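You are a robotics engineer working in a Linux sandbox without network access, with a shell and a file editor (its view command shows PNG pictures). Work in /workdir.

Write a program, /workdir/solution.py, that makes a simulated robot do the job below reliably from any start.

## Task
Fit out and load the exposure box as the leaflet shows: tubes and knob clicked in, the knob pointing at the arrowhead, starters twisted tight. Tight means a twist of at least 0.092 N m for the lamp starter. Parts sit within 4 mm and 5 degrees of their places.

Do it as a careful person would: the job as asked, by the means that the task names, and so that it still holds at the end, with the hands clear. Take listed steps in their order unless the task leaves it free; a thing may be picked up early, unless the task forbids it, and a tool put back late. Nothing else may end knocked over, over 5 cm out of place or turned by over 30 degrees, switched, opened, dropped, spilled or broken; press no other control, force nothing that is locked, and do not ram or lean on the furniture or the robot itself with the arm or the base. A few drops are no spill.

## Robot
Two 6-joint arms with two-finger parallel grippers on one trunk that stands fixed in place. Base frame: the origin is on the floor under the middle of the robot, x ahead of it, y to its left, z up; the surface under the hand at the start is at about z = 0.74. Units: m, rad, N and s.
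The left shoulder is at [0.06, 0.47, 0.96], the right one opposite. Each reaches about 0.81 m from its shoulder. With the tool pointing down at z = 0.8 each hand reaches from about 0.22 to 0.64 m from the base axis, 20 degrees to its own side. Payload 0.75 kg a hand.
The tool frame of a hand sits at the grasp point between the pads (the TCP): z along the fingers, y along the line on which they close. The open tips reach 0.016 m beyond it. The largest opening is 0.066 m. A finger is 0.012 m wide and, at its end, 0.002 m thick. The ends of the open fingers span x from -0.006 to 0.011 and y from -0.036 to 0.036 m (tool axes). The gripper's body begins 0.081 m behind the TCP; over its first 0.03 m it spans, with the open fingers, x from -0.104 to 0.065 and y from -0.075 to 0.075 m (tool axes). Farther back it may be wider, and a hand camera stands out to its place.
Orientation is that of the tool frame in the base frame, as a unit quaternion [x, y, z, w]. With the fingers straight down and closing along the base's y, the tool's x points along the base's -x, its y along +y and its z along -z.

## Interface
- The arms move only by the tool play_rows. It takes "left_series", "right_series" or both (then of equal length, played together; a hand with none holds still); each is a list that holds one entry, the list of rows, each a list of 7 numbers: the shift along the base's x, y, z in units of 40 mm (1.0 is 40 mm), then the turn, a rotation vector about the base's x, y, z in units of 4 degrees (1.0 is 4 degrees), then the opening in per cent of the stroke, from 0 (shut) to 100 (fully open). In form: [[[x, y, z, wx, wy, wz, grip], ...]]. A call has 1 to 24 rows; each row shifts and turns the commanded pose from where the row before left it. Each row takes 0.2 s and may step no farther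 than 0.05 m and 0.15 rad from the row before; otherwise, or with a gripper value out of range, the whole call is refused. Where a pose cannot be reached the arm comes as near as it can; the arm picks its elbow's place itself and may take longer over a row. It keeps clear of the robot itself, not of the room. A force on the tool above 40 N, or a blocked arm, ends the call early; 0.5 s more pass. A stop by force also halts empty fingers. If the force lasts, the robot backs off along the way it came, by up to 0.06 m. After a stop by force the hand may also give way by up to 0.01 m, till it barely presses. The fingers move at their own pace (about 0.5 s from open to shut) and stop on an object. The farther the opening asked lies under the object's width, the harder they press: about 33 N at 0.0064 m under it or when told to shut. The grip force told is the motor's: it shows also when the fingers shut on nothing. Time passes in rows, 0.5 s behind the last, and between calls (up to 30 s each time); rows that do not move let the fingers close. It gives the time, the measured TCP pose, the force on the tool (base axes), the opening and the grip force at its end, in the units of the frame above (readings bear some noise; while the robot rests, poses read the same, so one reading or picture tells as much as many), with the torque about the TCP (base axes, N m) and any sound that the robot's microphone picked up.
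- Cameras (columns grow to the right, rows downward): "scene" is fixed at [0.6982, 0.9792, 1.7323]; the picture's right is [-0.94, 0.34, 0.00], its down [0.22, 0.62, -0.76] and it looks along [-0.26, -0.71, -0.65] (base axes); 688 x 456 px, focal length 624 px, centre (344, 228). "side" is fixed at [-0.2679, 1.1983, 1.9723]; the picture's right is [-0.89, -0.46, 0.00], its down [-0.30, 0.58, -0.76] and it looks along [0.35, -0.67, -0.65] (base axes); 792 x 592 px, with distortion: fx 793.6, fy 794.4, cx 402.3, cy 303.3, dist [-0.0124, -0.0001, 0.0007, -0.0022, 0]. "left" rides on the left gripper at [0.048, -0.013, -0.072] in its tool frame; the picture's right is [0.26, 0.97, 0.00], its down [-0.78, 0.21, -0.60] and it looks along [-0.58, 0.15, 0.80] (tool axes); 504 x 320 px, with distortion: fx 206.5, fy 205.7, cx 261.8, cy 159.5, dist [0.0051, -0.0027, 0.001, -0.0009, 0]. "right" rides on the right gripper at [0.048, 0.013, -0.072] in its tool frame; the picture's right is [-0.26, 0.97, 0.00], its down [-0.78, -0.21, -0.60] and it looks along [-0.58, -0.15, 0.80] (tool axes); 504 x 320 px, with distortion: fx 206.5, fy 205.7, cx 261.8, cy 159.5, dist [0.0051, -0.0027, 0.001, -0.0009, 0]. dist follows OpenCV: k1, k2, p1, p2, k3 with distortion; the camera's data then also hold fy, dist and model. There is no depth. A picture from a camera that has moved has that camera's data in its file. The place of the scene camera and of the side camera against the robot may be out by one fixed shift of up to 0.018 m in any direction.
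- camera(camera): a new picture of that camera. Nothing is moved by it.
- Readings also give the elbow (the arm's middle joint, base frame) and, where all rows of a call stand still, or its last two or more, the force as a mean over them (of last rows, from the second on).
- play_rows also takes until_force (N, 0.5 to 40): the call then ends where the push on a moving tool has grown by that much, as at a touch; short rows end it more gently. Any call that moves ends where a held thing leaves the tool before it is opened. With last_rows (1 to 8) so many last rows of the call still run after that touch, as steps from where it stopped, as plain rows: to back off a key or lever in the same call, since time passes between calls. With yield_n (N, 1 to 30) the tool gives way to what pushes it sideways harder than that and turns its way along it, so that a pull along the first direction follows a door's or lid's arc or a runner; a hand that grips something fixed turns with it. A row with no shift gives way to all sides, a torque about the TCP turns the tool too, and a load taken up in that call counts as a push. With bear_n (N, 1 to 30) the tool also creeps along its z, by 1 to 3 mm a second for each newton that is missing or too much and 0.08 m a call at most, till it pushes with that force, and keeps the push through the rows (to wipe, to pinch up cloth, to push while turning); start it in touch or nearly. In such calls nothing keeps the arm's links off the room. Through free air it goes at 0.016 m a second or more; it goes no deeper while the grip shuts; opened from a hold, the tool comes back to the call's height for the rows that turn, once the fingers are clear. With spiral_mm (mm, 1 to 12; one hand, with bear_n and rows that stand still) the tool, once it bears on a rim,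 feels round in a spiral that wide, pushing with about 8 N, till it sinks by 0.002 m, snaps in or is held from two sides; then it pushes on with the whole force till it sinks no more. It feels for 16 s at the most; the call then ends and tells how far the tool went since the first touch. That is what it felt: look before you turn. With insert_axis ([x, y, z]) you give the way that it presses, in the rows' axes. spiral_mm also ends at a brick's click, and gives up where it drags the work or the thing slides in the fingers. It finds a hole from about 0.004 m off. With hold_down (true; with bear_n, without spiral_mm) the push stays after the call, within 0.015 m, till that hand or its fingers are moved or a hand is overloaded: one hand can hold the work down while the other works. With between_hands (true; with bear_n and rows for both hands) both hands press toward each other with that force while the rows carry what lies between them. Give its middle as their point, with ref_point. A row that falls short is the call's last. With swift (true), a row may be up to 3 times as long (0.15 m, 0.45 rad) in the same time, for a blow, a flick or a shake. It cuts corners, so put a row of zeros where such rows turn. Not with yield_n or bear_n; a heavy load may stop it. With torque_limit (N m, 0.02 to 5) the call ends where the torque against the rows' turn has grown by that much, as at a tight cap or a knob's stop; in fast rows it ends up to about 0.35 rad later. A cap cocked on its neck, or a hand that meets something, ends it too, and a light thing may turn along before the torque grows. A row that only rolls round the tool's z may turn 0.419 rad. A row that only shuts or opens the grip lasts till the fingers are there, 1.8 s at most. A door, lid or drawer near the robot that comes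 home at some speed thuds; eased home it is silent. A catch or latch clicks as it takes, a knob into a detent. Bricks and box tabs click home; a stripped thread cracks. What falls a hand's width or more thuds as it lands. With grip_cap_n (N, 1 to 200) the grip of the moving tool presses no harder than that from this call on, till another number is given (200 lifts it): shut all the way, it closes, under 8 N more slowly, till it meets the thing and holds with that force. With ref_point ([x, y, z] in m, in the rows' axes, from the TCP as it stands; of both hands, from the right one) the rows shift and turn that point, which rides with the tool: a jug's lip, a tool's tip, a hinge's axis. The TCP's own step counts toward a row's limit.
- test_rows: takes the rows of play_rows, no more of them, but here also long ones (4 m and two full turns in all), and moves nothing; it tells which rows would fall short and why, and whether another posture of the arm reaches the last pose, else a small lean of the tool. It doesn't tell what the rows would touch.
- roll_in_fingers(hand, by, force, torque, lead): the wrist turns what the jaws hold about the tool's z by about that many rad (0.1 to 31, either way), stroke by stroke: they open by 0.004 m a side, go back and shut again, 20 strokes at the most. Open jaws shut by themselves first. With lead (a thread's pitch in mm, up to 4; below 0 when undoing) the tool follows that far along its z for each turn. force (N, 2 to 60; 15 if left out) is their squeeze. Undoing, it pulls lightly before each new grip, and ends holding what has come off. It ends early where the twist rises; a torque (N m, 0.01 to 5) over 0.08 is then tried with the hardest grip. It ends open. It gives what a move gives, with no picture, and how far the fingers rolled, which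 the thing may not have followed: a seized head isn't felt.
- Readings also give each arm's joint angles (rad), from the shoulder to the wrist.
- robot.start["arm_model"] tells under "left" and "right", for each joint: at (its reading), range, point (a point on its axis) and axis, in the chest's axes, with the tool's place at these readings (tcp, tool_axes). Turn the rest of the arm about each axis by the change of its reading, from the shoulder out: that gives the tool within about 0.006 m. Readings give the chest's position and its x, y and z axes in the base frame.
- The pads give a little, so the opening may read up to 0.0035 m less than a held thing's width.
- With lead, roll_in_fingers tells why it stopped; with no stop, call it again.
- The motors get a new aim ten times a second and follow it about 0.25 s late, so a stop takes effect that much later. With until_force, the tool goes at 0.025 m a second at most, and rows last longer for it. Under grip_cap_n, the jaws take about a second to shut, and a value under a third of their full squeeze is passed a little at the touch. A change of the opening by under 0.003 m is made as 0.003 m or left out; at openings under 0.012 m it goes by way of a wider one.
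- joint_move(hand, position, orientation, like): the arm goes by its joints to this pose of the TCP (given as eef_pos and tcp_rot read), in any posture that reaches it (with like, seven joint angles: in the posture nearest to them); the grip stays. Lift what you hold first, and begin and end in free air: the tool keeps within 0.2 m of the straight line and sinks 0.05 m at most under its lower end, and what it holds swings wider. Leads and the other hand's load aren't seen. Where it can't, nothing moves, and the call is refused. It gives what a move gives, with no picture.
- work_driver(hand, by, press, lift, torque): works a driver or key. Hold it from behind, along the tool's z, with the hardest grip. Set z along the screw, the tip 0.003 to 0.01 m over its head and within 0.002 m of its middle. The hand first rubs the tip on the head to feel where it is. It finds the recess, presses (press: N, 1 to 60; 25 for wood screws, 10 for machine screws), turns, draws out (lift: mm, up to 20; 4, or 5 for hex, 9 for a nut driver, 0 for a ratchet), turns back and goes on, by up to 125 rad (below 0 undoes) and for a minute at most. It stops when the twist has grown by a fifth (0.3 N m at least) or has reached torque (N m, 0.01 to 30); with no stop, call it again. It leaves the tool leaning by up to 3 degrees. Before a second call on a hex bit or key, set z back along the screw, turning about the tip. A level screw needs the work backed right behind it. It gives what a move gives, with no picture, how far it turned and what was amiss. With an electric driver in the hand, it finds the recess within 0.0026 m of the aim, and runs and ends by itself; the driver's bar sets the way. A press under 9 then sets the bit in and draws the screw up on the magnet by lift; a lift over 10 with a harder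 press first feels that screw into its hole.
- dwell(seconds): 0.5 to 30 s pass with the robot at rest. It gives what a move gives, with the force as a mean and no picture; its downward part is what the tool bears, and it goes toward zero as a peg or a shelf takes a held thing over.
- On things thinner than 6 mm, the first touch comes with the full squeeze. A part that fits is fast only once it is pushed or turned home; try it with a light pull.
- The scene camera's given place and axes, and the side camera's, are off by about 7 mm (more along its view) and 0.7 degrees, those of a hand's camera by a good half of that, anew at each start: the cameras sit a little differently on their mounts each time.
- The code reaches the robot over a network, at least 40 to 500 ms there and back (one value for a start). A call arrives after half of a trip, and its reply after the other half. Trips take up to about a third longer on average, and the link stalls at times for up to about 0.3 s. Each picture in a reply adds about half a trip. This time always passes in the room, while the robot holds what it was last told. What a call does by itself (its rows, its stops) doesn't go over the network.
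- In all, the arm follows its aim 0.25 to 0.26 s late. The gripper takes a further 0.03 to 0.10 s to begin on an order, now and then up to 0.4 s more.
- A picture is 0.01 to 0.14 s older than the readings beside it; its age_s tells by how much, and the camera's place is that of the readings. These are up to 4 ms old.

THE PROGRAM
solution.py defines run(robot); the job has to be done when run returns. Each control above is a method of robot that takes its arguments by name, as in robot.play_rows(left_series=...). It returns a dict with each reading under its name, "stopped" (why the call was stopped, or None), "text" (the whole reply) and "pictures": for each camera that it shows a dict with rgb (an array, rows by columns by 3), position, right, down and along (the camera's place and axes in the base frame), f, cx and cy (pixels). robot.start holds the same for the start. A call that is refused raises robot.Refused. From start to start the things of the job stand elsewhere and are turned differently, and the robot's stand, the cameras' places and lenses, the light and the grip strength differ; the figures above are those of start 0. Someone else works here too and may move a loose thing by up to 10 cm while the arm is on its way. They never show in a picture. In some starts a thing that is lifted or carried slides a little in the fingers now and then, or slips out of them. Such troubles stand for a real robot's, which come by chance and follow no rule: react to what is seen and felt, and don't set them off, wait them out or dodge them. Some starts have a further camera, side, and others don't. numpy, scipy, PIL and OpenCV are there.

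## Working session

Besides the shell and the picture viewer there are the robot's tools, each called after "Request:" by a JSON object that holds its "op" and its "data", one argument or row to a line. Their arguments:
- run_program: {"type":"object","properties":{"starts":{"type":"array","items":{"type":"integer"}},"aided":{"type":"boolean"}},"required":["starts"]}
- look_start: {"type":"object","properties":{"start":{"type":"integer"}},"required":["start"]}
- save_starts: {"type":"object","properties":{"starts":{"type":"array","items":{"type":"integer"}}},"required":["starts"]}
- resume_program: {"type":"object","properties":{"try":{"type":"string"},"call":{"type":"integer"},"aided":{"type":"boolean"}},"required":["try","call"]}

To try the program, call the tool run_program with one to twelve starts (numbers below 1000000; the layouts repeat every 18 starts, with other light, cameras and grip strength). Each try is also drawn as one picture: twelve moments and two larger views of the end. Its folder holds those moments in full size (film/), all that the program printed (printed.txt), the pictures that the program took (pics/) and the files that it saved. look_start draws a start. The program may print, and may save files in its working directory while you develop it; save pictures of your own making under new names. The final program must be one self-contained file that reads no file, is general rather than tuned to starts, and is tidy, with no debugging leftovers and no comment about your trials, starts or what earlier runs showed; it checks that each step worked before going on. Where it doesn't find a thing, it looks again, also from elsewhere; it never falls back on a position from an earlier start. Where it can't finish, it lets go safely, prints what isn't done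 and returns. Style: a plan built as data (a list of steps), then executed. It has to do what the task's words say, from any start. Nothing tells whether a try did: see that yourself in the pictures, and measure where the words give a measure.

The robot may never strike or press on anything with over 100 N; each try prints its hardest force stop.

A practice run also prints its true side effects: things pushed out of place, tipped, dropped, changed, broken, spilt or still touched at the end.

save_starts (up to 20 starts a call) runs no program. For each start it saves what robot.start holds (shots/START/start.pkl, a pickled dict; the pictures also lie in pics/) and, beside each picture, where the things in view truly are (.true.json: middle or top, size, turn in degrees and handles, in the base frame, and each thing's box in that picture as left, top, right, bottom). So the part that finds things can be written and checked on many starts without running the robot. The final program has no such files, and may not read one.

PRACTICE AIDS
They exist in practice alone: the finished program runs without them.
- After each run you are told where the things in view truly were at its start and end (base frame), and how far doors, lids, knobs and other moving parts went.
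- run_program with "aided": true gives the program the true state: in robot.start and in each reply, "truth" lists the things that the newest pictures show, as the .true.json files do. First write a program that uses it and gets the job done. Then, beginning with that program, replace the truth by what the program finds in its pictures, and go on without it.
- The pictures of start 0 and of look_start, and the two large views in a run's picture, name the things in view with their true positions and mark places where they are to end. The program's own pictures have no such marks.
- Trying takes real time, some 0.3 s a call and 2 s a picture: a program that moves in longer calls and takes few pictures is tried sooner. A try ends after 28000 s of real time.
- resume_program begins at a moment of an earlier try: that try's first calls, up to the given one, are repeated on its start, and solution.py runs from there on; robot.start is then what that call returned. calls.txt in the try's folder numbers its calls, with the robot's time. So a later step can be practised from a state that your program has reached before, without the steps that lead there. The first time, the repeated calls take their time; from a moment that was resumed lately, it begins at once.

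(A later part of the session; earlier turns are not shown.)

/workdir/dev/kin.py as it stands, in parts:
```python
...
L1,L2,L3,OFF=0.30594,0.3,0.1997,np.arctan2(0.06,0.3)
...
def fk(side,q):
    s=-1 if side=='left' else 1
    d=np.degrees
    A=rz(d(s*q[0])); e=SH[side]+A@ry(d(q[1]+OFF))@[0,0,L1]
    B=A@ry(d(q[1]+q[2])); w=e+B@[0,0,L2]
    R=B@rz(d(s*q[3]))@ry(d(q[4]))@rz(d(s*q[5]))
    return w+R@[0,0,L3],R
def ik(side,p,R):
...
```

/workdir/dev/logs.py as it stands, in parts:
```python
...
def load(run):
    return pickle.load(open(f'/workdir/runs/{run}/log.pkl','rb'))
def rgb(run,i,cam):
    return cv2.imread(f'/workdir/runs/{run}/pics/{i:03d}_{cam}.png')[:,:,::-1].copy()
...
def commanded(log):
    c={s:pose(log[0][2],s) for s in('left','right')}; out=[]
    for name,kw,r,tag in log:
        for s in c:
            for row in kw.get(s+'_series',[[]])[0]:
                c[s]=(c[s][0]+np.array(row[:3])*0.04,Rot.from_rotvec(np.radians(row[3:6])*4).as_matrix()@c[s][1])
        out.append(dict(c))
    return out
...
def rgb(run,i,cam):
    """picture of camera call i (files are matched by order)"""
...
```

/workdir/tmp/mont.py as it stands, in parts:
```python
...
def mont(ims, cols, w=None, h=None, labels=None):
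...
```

View /workdir/tmp/a.png

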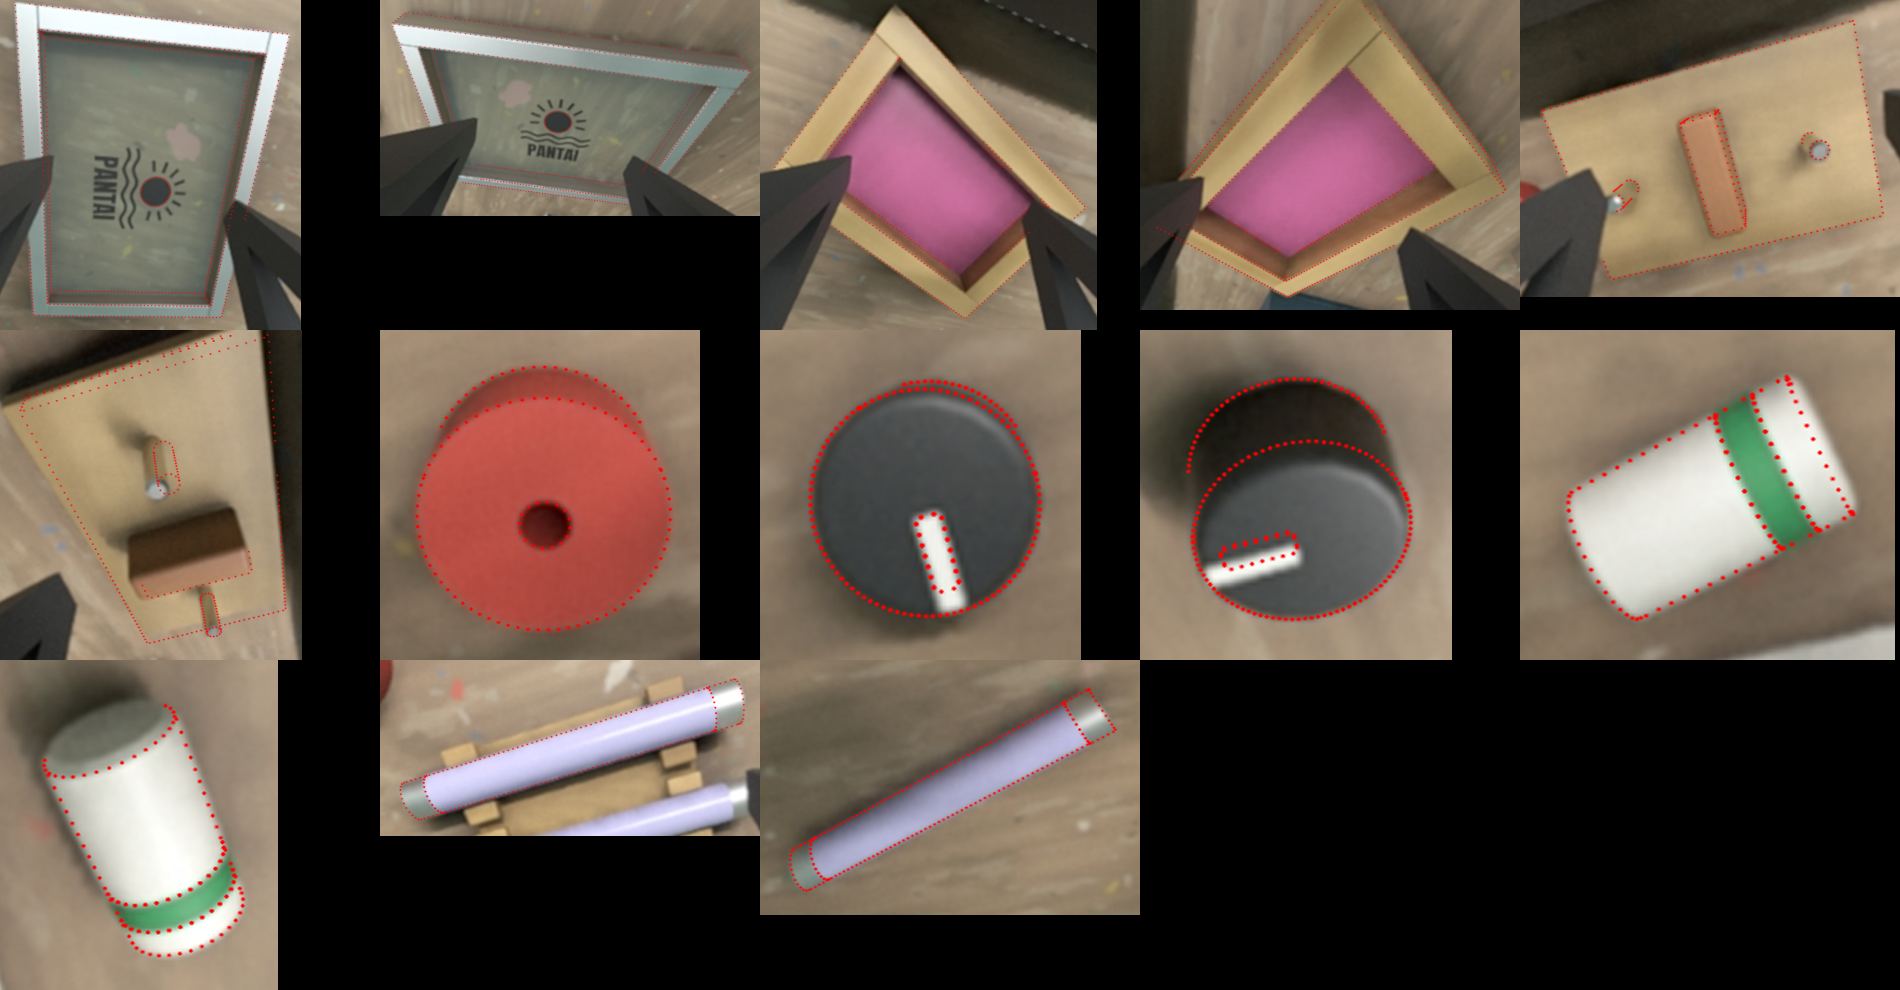

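View /workdir/start0/pics/000_scene.png

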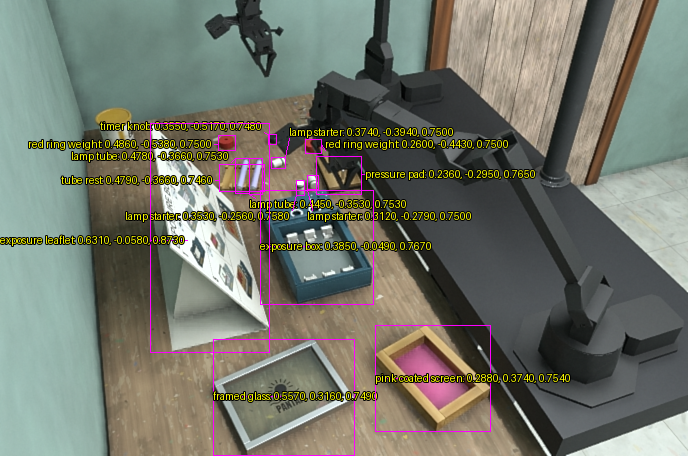

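```bash
cd /workdir && cat tmp/err.py tmp/fing.py tmp/ba.py dev/e4.py; cat shots/0/pics/*scene*.true.json | head -c 3000
```

```text
import sys; sys.path[:0]=['/workdir/dev','/workdir/tmp']
from boxgeo import *; from logs import *
from scipy.optimize import least_squares
G,D=pickle.load(open('/workdir/tmp/ba.pkl','rb'))
np.set_printoptions(precision=1)
def frames(side,q):
    s=-1 if side=='left' else 1; d=np.degrees
    A=rz(d(s*q[0])); e=SH[side]+A@ry(d(q[1]+OFF))@[0,0,L1]; B=A@ry(d(q[1]+q[2])); w=e+B@[0,0,L2]; C=B@rz(d(s*q[3])); E=C@ry(d(q[4]))
    return [SH[side],SH[side],e,w,w,w],[np.array([0,0,s*1.]),A[:,1],A[:,1],s*B[:,2],C[:,1],s*E[:,2]]
for run in ['006_start0','006_start8','006_start11','006_start13']:
  log=load(run); C=commanded(log)
  for side in('right','left'):
    rows=[]
    for told,M,rn,i,c,B,sc in D:
        if rn!=run or c!=side or sc<0.45: continue
        p,R=pose(log[i-1][2],side); tool=T(R,p); q=ik(side,p,R); true=B@inv(M); qc=ik(side,*C[i-1][side])
        X=inv(tool)@told
        rows.append((tool,X,true,q,qc,i))
        if run=='006_start0' and side=='right':
            tt=true@inv(X); print(i,(q*57.3).round(),'dp',(tt[:3,3]-p)*1000,'dr',np.degrees(Rot.from_matrix(tt[:3,:3]@R.T).as_rotvec()),round(sc,2))
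    def res(x,mode):
        out=[]
        for tool,X,true,q,qc,i in rows:
            dq=x[:6].copy(); P,A=frames(side,q)
            if mode>=1:
                tq=np.array([np.cross(tool[:3,3]-0.1*tool[:3,2]-a,[0,0,-1])@b for a,b in zip(P,A)]); dq+=x[18:24]*tq
            if mode>=2: dq+=x[24:30]*np.tanh((qc-q-[0,-0.007,-0.01,0,0.005,0])/0.004)
            p,R=fk(side,q+dq); p0,R0=fk(side,q); pred=expm(x[12:18])@T(R@R0.T@tool[:3,:3],p-p0+tool[:3,3])@X@expm(x[6:12])
            e=logm(inv(pred@inv(X))@true@inv(X)); out.append(np.r_[e[:3]*1000,np.degrees(e[3:])*3])
        return np.r_[np.ravel(out),x[:6]/0.05,x[6:9]/0.005,x[9:12]/0.01,x[12:15]/0.005,x[15:18]/0.005,x[18:24]/0.1,x[24:]/0.01]
    for mode in(0,1,2):
        s=least_squares(res,np.zeros(30),args=(mode,),loss='soft_l1'); r=s.fun[:6*len(rows)].reshape(-1,6); x=s.x
        print(run,side,mode,len(rows),'rms',(np.sqrt((r**2).mean(0))/[1,1,1,3,3,3]).round(2),*(['dq',np.degrees(x[:6]),'cam',x[6:9]*1000,np.degrees(x[9:12]),'base',x[12:15]*1000,np.degrees(x[15:18]),'sag',np.degrees(x[18:24]),'bl',np.degrees(x[24:])] if mode==2 else []))
import sys; sys.path[:0]=['/workdir/dev','/workdir/tmp']
from boxgeo import *; from logs import *; from mont import mont
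from scipy.optimize import least_squares
np.set_printoptions(precision=2)
CAM={('006_start0','right'):[3.4,.5,-1.5,0,-.1,-.3],('006_start0','left'):[-1.8,4.6,2.8,-.4,.1,0],('006_start8','right'):[2.6,1.1,-4.3,-.1,.2,.2],('006_start8','left'):[-1,.9,6.2,.1,-.3,-.2],
('006_start11','right'):[2.6,-4.8,-2.1,.6,.1,.1],('006_start11','left'):[.7,-1.5,-3.3,-.1,-.2,-.1],('006_start13','right'):[-.1,-1.4,3,-.4,.1,.1],('006_start13','left'):[1.5,3.9,2.6,0,-.1,-.2]}
U=np.array([1e-3]*3+[np.pi/180]*3)
V=[]; Xs={'left':[],'right':[]}
for run in ['006_start0','006_start8','006_start11','006_start13']:
    log=load(run)
    for i,(name,kw,r,tag) in enumerate(log):
        if tag:
            c=kw['camera']; p=r['pictures'][c]; told=T(Rot.from_matrix(np.array([p['right'],p['down'],p['along']]).T).as_matrix(),p['position'])
            pp,R=pose(log[i-1][2],c); Xs[c].append(logm(inv(T(R,pp))@told))
            gap=log[i-1][2][c+'_finger_gap']
            if tag[0]=='fingers' and gap>0.01 or tag[0]=='box' and i%5==0: V.append((View(p,rgb(run,i,c)),(run,c),gap))
X={c:expm(np.mean(v,0)) for c,v in Xs.items()}
for c in X: print(c,(X[c][:3,3]*1000),np.round(X[c][:3,:3].T,4).tolist(),np.std(Xs[c],0)/U)
# params (mm): Ax,Ay,Az, Bx,Bz, Cx,Cy (z=-20), Dx (z=-20), By,Dy
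def segs(g,sg,gap):
    A=[g[0],g[1],g[2]]; B=[g[3],g[8],g[4]]; C=[g[5],g[6],-20]; D=[g[7],g[9],-20]
    P=np.array([A,B,C,D])/1000; P[:,1]=sg*(P[:,1]+gap/2); return P
g=np.array([3,1,16,-4,16,20,12,-15,0,0.])
v=V[0][0]; M=inv(X['right']@expm(U*CAM['006_start8','right']))
obs=[(-1,.0661,(188,133),(197,149),(50,207),(160,318)),(1,.0661,(321,101),(322,118),(474,118),(410,300)),(-1,.0199,(232,123),(237,139),(120,192),(225,300)),(1,.0199,(272,113),None,(365,138),(327,300))]
def dist(a,b,p):
    t=(b-a)/np.linalg.norm(b-a); return (p-a)[...,0]*t[1]-(p-a)[...,1]*t[0]
def r0(g):
    o=[]
    for sg,gap,a,b,c,d in obs:
        uv=v.project(ap(M,segs(g,sg,gap))); o+=list(uv[0]-a)+(list(uv[1]-b) if b else [])+[dist(uv[0],uv[2],np.array(c)),dist(uv[1],uv[3],np.array(d))]
    return np.r_[o,g[8:]/0.3]
g=least_squares(r0,g).x; print(g,r0(g))
keys=list(CAM); cams=np.array([CAM[k] for k in keys],float); c0=cams.copy()
def samples(g,sg,gap):
    P=segs(g,sg,gap); out=[]
    for a,b,ts in((0,2,np.linspace(.06,.8,14)),(1,3,np.linspace(.08,.95,14)),(0,1,np.linspace(.3,.7,3))):
        out+=[(P[a]+t*(P[b]-P[a]),P[b]-P[a],(-sg if b==2 else sg)) for t in ts]
    return np.array([o[0] for o in out]),np.array([o[1] for o in out]),np.array([o[2] for o in out])
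for reach in(14,8,4,3,2):
    O=[]
    for v,k,gap in V:
        M=inv(X[k[1]]@expm(U*cams[keys.index(k)]))
        for sg in(-1,1):
            P,D,s=samples(g,sg,gap); uv=v.project(ap(M,P)); t=v.project(ap(M,P+D*1e-3))-uv; t/=np.linalg.norm(t,axis=1)[:,None]; n=np.c_[-t[:,1],t[:,0]]*s[:,None]
            ts=np.arange(-reach-1,reach+1.01,.25); pr=sample(v.img.mean(2),uv[:,None]+ts[None,:,None]*n[:,None]); gr=(pr[:,4:]-pr[:,:-4]); j=gr.argmax(1); q=np.clip(gr.max(1)/.06,0,1)*(j>0)*(j<gr.shape[1]-1)
            O.append((v,k,gap,sg,uv+ts[2:-2][j][:,None]*n,n,q))
    def res(x):
        g,cams=x[:10],x[10:].reshape(-1,6); Ms=[inv(X[k[1]]@expm(U*c)) for k,c in zip(keys,cams)]
        o=[((goal-v.project(ap(Ms[keys.index(k)],samples(g,sg,gap)[0])))*n).sum(1)*q for v,k,gap,sg,goal,n,q in O]
        return np.r_[np.concatenate(o),((cams-c0)/[.5,.5,.5,.15,.15,.15]).ravel()]
    s=least_squares(res,np.r_[g,cams.ravel()],loss='cauchy',f_scale=max(.5,reach/4),max_nfev=6); g,cams=s.x[:10],s.x[10:].reshape(-1,6)
    print(reach,g,np.median(np.abs(s.fun[s.fun!=0])),np.mean([o[-1].mean() for o in O]))
for k,c,d in zip(keys,cams,cams-c0): print(k,c,d)
pickle.dump((X,dict(zip(keys,cams*U))),open('/workdir/tmp/mounts.pkl','wb'))
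import sys; sys.path[:0]=['/workdir/dev','/workdir/tmp']
from boxgeo import *; from mont import mont; from logs import *
import pickle,time
V=[]
for run in ['006_start0','006_start8','006_start11','006_start13']:
    log=load(run); b=[t['centre'] for t in log[0][2]['truth'] if 'box' in t['name']][0]; B=T(p=[b[0],b[1],0.74])
    for i,(name,kw,r,tag) in enumerate(log):
        if tag and tag[0]=='box':
            c=kw['camera']; v=View(r['pictures'][c],rgb(run,i,c)); rough_fingers(v); V.append([v,inv(v.told)@B,run,i,c,B])
G=dict(G0,cp=.039,bz=.036,jz=.027,sz=.014,kx=-.058,ky=-.133,j0=.06,j1=.068)
sh=boxshape(G)
for e in V: e[1],o=fit(e[0],sh,e[1])
keys=[k for k in G if k not in('hw','y0','y2','top')]
for it in range(9):
    sh=boxshape(G); sh2=[boxshape(dict(G,**{k:G[k]+1e-5}),sh.counts) for k in keys]
    H=np.eye(len(keys))/0.004**2; g=np.zeros(len(keys)); sc=[]
    for e in V:
        v=e[0]; e[1],o=fit(v,sh,e[1],reaches=(5,4) if it<4 else (3,)); M=e[1]; sc.append(o['score'])
        eye=inv(M)[:3,3]; P=sh.edges(eye)[0][o['idx']]; C=ap(M,P); n=o['n']; r=o['r']
        gr=np.c_[n*v.f/C[:,2:],-(n*v.f*C[:,:2]).sum(1)/C[:,2]**2]; Jp=np.c_[gr,np.cross(C,gr)]
        Jg=np.array([(((s2.edges(eye)[0][o['idx']]-P)@M[:3,:3].T)*gr).sum(1)/1e-5 for s2 in sh2]).T
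        s=2.0 if it<4 else 0.8; w=o['q']/(1+(r/s)**2)**2
        A=Jp.T@(Jp*w[:,None]); Bm=Jp.T@(Jg*w[:,None])
        H+=Jg.T@(Jg*w[:,None])-Bm.T@np.linalg.solve(A,Bm); g+=Jg.T@(w*r)-Bm.T@np.linalg.solve(A,Jp.T@(w*r))
    x=np.linalg.solve(H,g)*1.4
    for k,d in zip(keys,x): G[k]+=d
    print(it,np.mean(sc).round(3),np.min(sc).round(3),np.abs(x).max().round(5))
print({k:round(float(v)*1000,1) for k,v in G.items()})
pickle.dump((G,[(e[0].told,e[1],*e[2:],s) for e,s in zip(V,sc)]),open('/workdir/tmp/ba.pkl','wb'))
sh=boxshape(G); o=np.argsort(sc)
cv2.imwrite('/workdir/tmp/a.png',mont([draw(V[k][0],[(sh,V[k][1])]) for k in (o[0],o[40],o[100],o[-1])],2,900,570))
def run(robot):
    robot=Rec(robot)
    try: main(robot)
    finally: robot.save()
def main(robot):
    import builtins
    L,R=Arm(robot,'left'),Arm(robot,'right')
    T=robot.start['truth']
    b=[np.array(t['centre']) for t in T if 'box' in t['name']][0]
    rng=np.random.default_rng(int(abs(robot.start['left_eef_pos'][1])*1e4))
    L.jmove([0.42,0.42,0.9],DOWN); R.jmove([0.42,-0.42,0.9],DOWN)
    for A in (R,L):
        for g in (100,60,30,0):
            A.grip=g; A.play([(A.cp,A.cR)]*2); robot.tag=('fingers',); A.snap('f')
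        A.grip=100; A.play([(A.cp,A.cR)])
    for A,sg in((R,-1),(L,1)):
        n=0
        while n<12:
            tgt=b+[rng.uniform(-.03,.03),rng.uniform(-.1,0) if sg<0 else rng.uniform(-.05,.08),0]
            yaw=-sg*rng.uniform(-20,170); lean=rng.uniform(-10,35)
            d=tgt[:2]-SH[A.side][:2]; az=np.degrees(np.arctan2(d[1],d[0]))+rng.uniform(-40,40)
            Rt=rz(az)@ry(-lean)@rz(yaw-az)@DOWN
            o,a=cam_mount(A.side); a=np.array([-0.42,a[1],0.9]); 
            if (Rt@a)[2]>-0.75: continue
            p=tgt-Rt@a*rng.uniform(0.15,0.24)-Rt@o
            if p[2]<0.835 or margin(A.side,p,Rt)<0.05 or margin(A.side,p+[0,0,0.03],Rt)<0.03: continue
            q0,q1=ik(A.side,A.cp,A.cR),ik(A.side,p,Rt)
            if min(fk(A.side,q0+(q1-q0)*t)[0][2] for t in np.linspace(0,1,20))<0.83: continue
            A.jmove(p,Rt); robot.tag=('box',A.cp,A.cR); A.snap('b'); n+=1
            if n%4==0:
                A.move(p+[0,0,0.03],Rt); robot.tag=('box',A.cp,A.cR); A.snap('b'); A.move(p,Rt); robot.tag=('box',A.cp,A.cR); A.snap('b')
        q=ik(A.side,A.cp,A.cR); A.jmove([0.5,sg*0.3,0.88],DOWN)
        if sg<0:
            q=ik(A.side,A.cp,A.cR)
            for j in range(6):
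                for s in [1]*4+[-1]*6:
                    q[j]+=s*0.012; A.play([fk(A.side,q)])
        A.jmove([0.3,sg*0.4,1.0],DOWN)
{"time_s": 0.0, "things": [{"name": "framed glass", "centre": [0.557, 0.316, 0.749], "size": [0.208, 0.156, 0.018], "yaw": -170.0, "tilt": 0, "foot_top_z": [0.74, 0.758], "box": [213, 339, 354, 455]}, {"name": "pink coated screen", "centre": [0.288, 0.374, 0.754], "size": [0.179, 0.127, 0.028], "yaw": 105.0, "tilt": 0, "foot_top_z": [0.74, 0.768], "box": [375, 325, 490, 431]}, {"name": "pressure pad", "centre": [0.236, -0.295, 0.765], "size": [0.138, 0.086, 0.05], "yaw": -94.0, "tilt": 0, "foot_top_z": [0.74, 0.79], "box": [316, 156, 361, 194]}, {"name": "red ring weight", "centre": [0.486, -0.538, 0.75], "size": [0.044, 0.044, 0.02], "yaw": -110.0, "tilt": 0, "foot_top_z": [0.74, 0.76], "box": [218, 135, 235, 150]}, {"name": "red ring weight", "centre": [0.26, -0.443, 0.75], "size": [0.044, 0.044, 0.02], "yaw": -105.0, "tilt": 0, "foot_top_z": [0.74, 0.76], "box": [305, 139, 321, 153]}, {"name": "lamp tube", "centre": [0.445, -0.353, 0.753], "size": [0.136, 0.016, 0.016], "yaw": -111.0, "tilt": 8, "foot_top_z": [0.744, 0.762], "box": [249, 158, 262, 194]}, {"name": "lamp starter", "centre": [0.312, -0.279, 0.75], "size": [0.021, 0.021, 0.036], "yaw": 87.0, "tilt": 90, "foot_top_z": [0.74, 0.761], "box": [307, 175, 318, 189]}, {"name": "lamp tube", "centre": [0.478, -0.366, 0.753], "size": [0.136, 0.016, 0.016], "yaw": -111.0, "tilt": 7, "foot_top_z": [0.744, 0.762], "box": [235, 158, 249, 193]}, {"name": "lamp starter", "centre": [0.353, -0.256, 0.758], "size": [0.021, 0.021, 0.036], "yaw": -60.0, "tilt": 0, "foot_top_z": [0.74, 0.776], "box": [296, 180, 304, 195]}, {"name": "lamp tube", "centre": [0.61, -0.427, 0.748], "size": [0.136,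 0.016, 0.016], "yaw": 88.0, "tilt": 0, "foot_top_z": [0.74, 0.756]}, {"name": "lamp starter", "centre": [0.374, -0.394, 0.75], "size": [0.021, 0.021, 0.036], "yaw": -162.0, "tilt": 90, "foot_top_z": [0.74, 0.761], "box": [271, 157, 285, 168]}, {"name": "timer knob", "centre": [0.355, -0.517, 0.748], "size": [0.03, 0.03, 0.017], "yaw": 97.0, "tilt": 0, "foot_top_z": [0.74, 0.757], "box": [268, 134, 276, 144]}, {"name": "exposure box", "centre": [0.385, -0.049, 0.767], "size": [0.318, 0.168, 0.054], "yaw": -90.0, "tilt": 0, "foot_top_z": [0.74, 0.794], "box": [260, 190, 373, 304]}, {"name": "tube rest", "centre": [0.479, -0.366, 0.746], "size": [0.1, 0.103, 0.012], "yaw": -111.0, "tilt": 0, "foot_top_z": [0.74, 0.752], "box": [219, 164, 264, 191]}, {"name": "exposure leaflet", "centre": [0.631, -0.058, 0.873], "size": [0.42, 0.193, 0.265], "yaw": -92.0, "tilt": 0, "foot_top_z": [0.74, 1.005], "box": [150, 123, 269, 352]}]}
```

```bash
cd /workdir && cat > tmp/stiff.py <<'E'
import sys; sys.path[:0]=['/workdir/dev','/workdir/tmp']
from logs import *
np.set_printoptions(precision=2)
def jac(side,q):
    p,R=fk(side,q); J=np.zeros((6,6))
    for j in range(6):
        d=q.copy(); d[j]+=1e-6; p2,R2=fk(side,d); J[:3,j]=(p2-p)/1e-6; J[3:,j]=Rot.from_matrix(R2@R.T).as_rotvec()/1e-6
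    return J
for run in ['006_start0','006_start8','006_start11','006_start13']:
    log=load(run); C=commanded(log)
    for side in('right','left'):
        X=[];Y=[];Q=[];S=[]; qp=None
        for i,(name,kw,r,tag) in enumerate(log):
            if side+'_series' not in kw: continue
            q=np.delete(r[side+'_joint angles'],2); qc=ik(side,*C[i][side])
            if qc is None or np.abs(qc-q).max()>0.1: continue
            tau=jac(side,q).T@np.r_[r[side+'_contact_force'],r[side+'_wrist_torque']]
            X.append(qc-q); Y.append(tau); Q.append(q); S.append(np.zeros(6) if qp is None else q-qp); qp=q
        X,Y,Q,S=map(np.array,(X,Y,Q,S))
        # gravity arms
        g2=np.c_[np.sin(Q[:,1]+OFF),np.sin(Q[:,1]+Q[:,2]),np.ones(len(Q))]
        out=[]
        for j in range(6):
            A=np.c_[X[:,j],g2 if j in(1,2) else np.ones(len(Q))]
            c=np.linalg.lstsq(A,Y[:,j],rcond=None)[0]; out.append(f'{c[0]:.0f}({np.std(Y[:,j]-A@c):.2f})')
        print(run,side,len(X),'K',out)
        for j in range(6):
            k=np.abs(S[:,j])>0.01; s=np.sign(S[k,j]); one=np.ones(k.sum())
            reach=(L1*g2[k,0]+L2*g2[k,1]) if j==1 else g2[k,1]*L2 if j==2 else 0*one
            reach=reach-reach.mean()
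            A=np.c_[one,s,reach,s*reach]; c=np.linalg.lstsq(A,X[k,j]*1000,rcond=None)[0]
            print('   j',j+1,c.round(1),np.std(X[k,j]*1000-A@c).round(1),end=';')
        print()
E
python tmp/stiff.py
python - <<'E'
import pickle,numpy as np
np.set_printoptions(precision=3,suppress=True,linewidth=200)
for k in range(18):
    s=pickle.load(open(f'/workdir/shots/{k}/start.pkl','rb'))
    if k==0: print(s.keys()); print(s['arm_model']['right'])
    o=[]
    for c in('left','right'):
        p=s['pictures'][c]; im=p['rgb'].astype(float)+4; L=np.log(im); ch=np.dstack([L[...,0]-L[...,1],L[...,2]-L[...,1]])
        f=np.r_[ch[230:300,40:110].reshape(-1,2)] if c=='right' else ch[230:300,-110:-40].reshape(-1,2)
        t=ch[(ch[...,0]>0.08)&(ch[...,1]<-0.08)]
        o+=[np.median(f,0),np.median(t,0),round(p['f'])]
    print(k,*o,s['chest position'],np.array(s['left_eef_pos']),np.array(s['right_eef_pos']))
E
```

```text
006_start0 right 86 K ['-9(0.28)', '-38(0.99)', '-125(1.99)', '-0(0.13)', '4(1.38)', '0(0.04)']
   j 1 [-0.9  1.6  0.   0. ] 4.0;   j 2 [ -9.6  23.  -76.3  36.8] 6.2;   j 3 [-4.8 11.1 88.7 54.3] 11.2;   j 4 [-1.2  4.8  0.   0. ] 19.3;   j 5 [1.6 4.3 0.  0. ] 15.1;   j 6 [1.7 0.2 0.  0. ] 18.7;
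006_start0 left 25 K ['18(0.45)', '8(1.49)', '-81(2.24)', '-4(0.11)', '43(2.00)', '1(0.04)']
   j 1 [8.1 3.5 0.  0. ] 3.7;   j 2 [  -6.7   28.4 -145.    -8. ] 15.9;   j 3 [ -0.3  22.5 640.5 686. ] 22.7;   j 4 [-15.3   7.6   0.    0. ] 9.7;   j 5 [-16.3  12.4   0.    0. ] 29.7;   j 6 [ 9.2 -1.   0.   0. ] 9.8;
006_start8 right 86 K ['-21(0.30)', '-42(1.25)', '-104(1.93)', '1(0.11)', '-2(1.44)', '-2(0.03)']
   j 1 [2.4 2.7 0.  0. ] 2.3;   j 2 [ -12.2   22.7 -110.1   -0.5] 7.4;   j 3 [ -5.8  11.1 121.6  47.9] 13.2;   j 4 [-8.4  1.4  0.   0. ] 7.6;   j 5 [-4.8  5.9  0.   0. ] 17.2;   j 6 [7.4 5.7 0.  0. ] 6.7;
006_start8 left 26 K ['-4(0.29)', '-25(1.00)', '-80(1.71)', '-2(0.14)', '28(1.28)', '1(0.04)']
   j 1 [6.9 1.1 0.  0. ] 3.9;   j 2 [ -3.9  21.1 -57.3  74.5] 5.5;   j 3 [  4.9  11.8 -84.9 181.6] 14.5;   j 4 [-33.1  14.8   0.    0. ] 17.8;   j 5 [-23.8  14.3   0.    0. ] 18.2;   j 6 [29.4 -2.4  0.   0. ] 21.7;
006_start11 right 86 K ['-42(0.34)', '6(1.16)', '-19(2.31)', '-3(0.12)', '-20(1.98)', '-1(0.03)']
   j 1 [5.4 2.8 0.  0. ] 2.6;   j 2 [ -14.    23.7 -177.   -67.1] 12.8;   j 3 [  -4.2    8.    48.9 -256.6] 31.5;   j 4 [-12.4   3.2   0.    0. ] 4.8;   j 5 [-10.8   3.1   0.    0. ] 27.0;   j 6 [11.9  4.5  0.   0. ] 4.9;
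006_start11 left 26 K ['-37(0.27)', '-5(1.30)', '-26(2.60)', '4(0.12)', '-8(2.14)', '0(0.03)']
   j 1 [4.5 1.6 0.  0. ] 3.6;   j 2 [ -20.5   18.5 -139.6   23.1] 13.6;   j 3 [  19.3    5.7  490.1 -184.3] 23.3;   j 4 [-11.3  -0.7   0.    0. ] 8.0;   j 5 [-39.6   5.5   0.    0. ] 21.6;   j 6 [9.6 4.7 0.  0. ] 8.5;
006_start13 right 86 K ['-4(0.33)', '1(1.18)', '-42(2.14)', '0(0.12)', '24(1.72)', '0(0.03)']
   j 1 [3.7 2.8 0.  0. ] 3.1;   j 2 [-21.9  29.4 -77.4 135.4] 14.6;   j 3 [  3.4  10.5  30.9 378. ] 38.3;   j 4 [-11.5   4.4   0.    0. ] 13.5;   j 5 [-11.2   3.4   0.    0. ] 33.5;   j 6 [10.1 -3.2  0.   0. ] 12.5;
006_start13 left 26 K ['-7(0.30)', '-8(1.25)', '-46(2.55)', '-1(0.14)', '13(1.99)', '0(0.03)']
   j 1 [2.8 2.9 0.  0. ] 3.5;   j 2 [  -9.2   23.5 -133.3  -66.4] 6.8;   j 3 [   2.4   11.9  331.8 -779.6] 15.3;   j 4 [-15.2   7.2   0.    0. ] 17.3;   j 5 [-20.1   7.7   0.    0. ] 23.8;   j 6 [13.1 -1.6  0.   0. ] 16.9;
dict_keys(['stopped', 'text', 'time_s', 'left_eef_pos', 'left_tcp_rot', 'left_contact_force', 'left_wrist_torque', 'left_finger_gap', 'left_finger_force', 'left_joint angles', 'left_elbow', 'right_eef_pos', 'right_tcp_rot', 'right_contact_force', 'right_wrist_torque', 'right_finger_gap', 'right_finger_force', 'right_joint angles', 'right_elbow', 'chest position', 'chest axes', 'pictures', 'arm_model'])
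{'at': [0.18291, -0.04468, 0.0, 1.72037, 0.00052, 1.47533, 0.18169], 'range': [[-3.05433, 3.05433], [-1.81514, 1.22173], [0.0, 0.0], [0.03491, 3.10669], [-3.05433, 3.05433], [-1.8326, 2.19911], [-3.05433, 3.05433]], 'point': [[0.06, -0.47, -0.048], [0.06, -0.47, 0.0], [0.06, -0.47, 0.0], [0.1053, -0.4616, 0.3024], [0.3009, -0.4254, 0.2814], [0.3987, -0.4073, 0.271], [0.3977, -0.4075, 0.1662]], 'axis': [[0.0, 0.0, 1.0], [-0.182, 0.9833, 0.0], [0.0, 0.0, 0.0], [-0.182, 0.9833, 0.0], [0.9779, 0.181, -0.1046], [-0.1819, 0.9833, 0.0005], [-0.0094, -0.0012, -1.0]], 'slides': [False, False, False, False, False, False, False], 'tcp': [0.3969, -0.4076, 0.0712], 'tool_axes': [[-1.0, -0.0004, 0.0086], [-0.0004, 1.0, -0.0012], [-0.0086, -0.0012, -1.0]]}
0 [ 0.006 -0.102] [ 0.179 -0.25 ] 206 [-0.148 -0.087] [ 0.156 -0.239] 206 [0.0001, 0.0001, 0.9599] [0.353 0.021 0.987] [ 0.397 -0.408  1.031]
1 [-0.056 -0.067] [ 0.128 -0.211] 206 [-0.151 -0.071] [ 0.156 -0.232] 206 [-0.0003, -0.0, 0.9601] [0.338 0.107 0.984] [ 0.354 -0.293  0.995]
2 [ 0.054 -0.082] [ 0.217 -0.233] 206 [-0.13 -0.07] [ 0.163 -0.232] 206 [0.0001, 0.0, 0.9601] [0.335 0.116 1.027] [ 0.365 -0.204  1.006]
3 [-0.036 -0.08 ] [ 0.143 -0.198] 206 [-0.13  -0.072] [ 0.167 -0.231] 206 [0.0001, -0.0001, 0.9598] [0.345 0.079 1.   ] [ 0.375 -0.184  1.017]
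4 [-0.038 -0.134] [ 0.178 -0.261] 206 [-0.184 -0.089] [ 0.128 -0.248] 206 [0.0, 0.0001, 0.9601] [0.342 0.094 1.035] [ 0.354 -0.222  1.041]
5 [ 0.    -0.102] [ 0.148 -0.208] 206 [-0.118 -0.082] [ 0.18  -0.237] 206 [-0.0001, 0.0001, 0.9602] [0.348 0.062 0.962] [ 0.34  -0.243  1.091]
6 [-0.022 -0.051] [ 0.161 -0.208] 206 [-0.082 -0.045] [ 0.166 -0.21 ] 206 [-0.0002, -0.0001, 0.9601] [0.339 0.103 1.034] [ 0.367 -0.2    1.   ]
7 [ 0.    -0.061] [ 0.2   -0.227] 206 [-0.164 -0.081] [ 0.152 -0.239] 206 [-0.0, -0.0001, 0.9601] [0.35  0.058 1.012] [ 0.393 -0.232  1.037]
8 [ 0.    -0.082] [ 0.161 -0.215] 206 [-0.153 -0.056] [ 0.156 -0.213] 206 [0.0, -0.0, 0.9601] [0.345 0.079 1.005] [ 0.335 -0.25   1.081]
9 [ 0.    -0.123] [ 0.154 -0.241] 206 [-0.144 -0.075] [ 0.166 -0.223] 206 [0.0, 0.0001, 0.9602] [0.352 0.028 0.961] [ 0.325 -0.389  1.068]
10 [ 0.    -0.123] [ 0.213 -0.257] 206 [-0.028 -0.074] [ 0.169 -0.235] 206 [0.0001, 0.0001, 0.9601] [0.284 0.06  1.058] [ 0.361 -0.21   0.986]
11 [-0.019 -0.063] [ 0.168 -0.205] 206 [-0.086  0.   ] [ 0.109 -0.181] 206 [0.0001, 0.0, 0.9598] [0.33  0.129 1.048] [ 0.266 -0.117  1.068]
12 [ 0.115 -0.201] [ 0.171 -0.203] 206 [-0.198 -0.051] [ 0.12  -0.201] 206 [-0.0001, -0.0, 0.9601] [0.331 0.126 1.053] [ 0.336 -0.112  1.005]
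13 [ 0.024 -0.125] [ 0.121 -0.172] 206 [-0.127 -0.025] [ 0.136 -0.202] 206 [-0.0003, -0.0002, 0.9601] [0.38  0.175 0.983] [ 0.334 -0.118  0.984]
14 [-0.077 -0.02 ] [ 0.132 -0.17 ] 206 [-0.161 -0.021] [ 0.135 -0.173] 206 [0.0001, 0.0001, 0.9601] [0.27  0.106 1.074] [ 0.366 -0.254  1.055]
15 [ 0.041 -0.14 ] [ 0.197 -0.245] 206 [-0.044 -0.087] [ 0.187 -0.249] 206 [0.0002, 0.0002, 0.96] [0.324 0.142 1.011] [ 0.332 -0.123  0.993]
16 [-0.035 -0.074] [ 0.156 -0.212] 206 [-0.019 -0.083] [ 0.178 -0.253] 206 [-0.0001, 0.0001, 0.9601] [0.342 0.094 1.034] [ 0.364 -0.206  1.05 ]
17 [-0.013 -0.078] [ 0.173 -0.219] 206 [-0.048 -0.076] [ 0.184 -0.237] 206 [0.0001, -0.0002, 0.9601] [0.353 0.022 0.992] [ 0.407 -0.412  1.089]
```

```bash
cd /workdir && python - <<'E'
import sys; sys.path[:0]=['/workdir/dev','/workdir/tmp']
from logs import *; from mont import mont
log=load('006_start8'); ims=[]
for i,(n,kw,r,tag) in enumerate(log):
    if tag and tag[0]=='fingers' and kw['camera']=='right': ims.append((255*(rgb('006_start8',i,'right')[:,:,::-1]/255)**0.55).astype(np.uint8))
cv2.imwrite('tmp/a.png',mont(ims,2,756,480))
E
```

```text
(no output)
```

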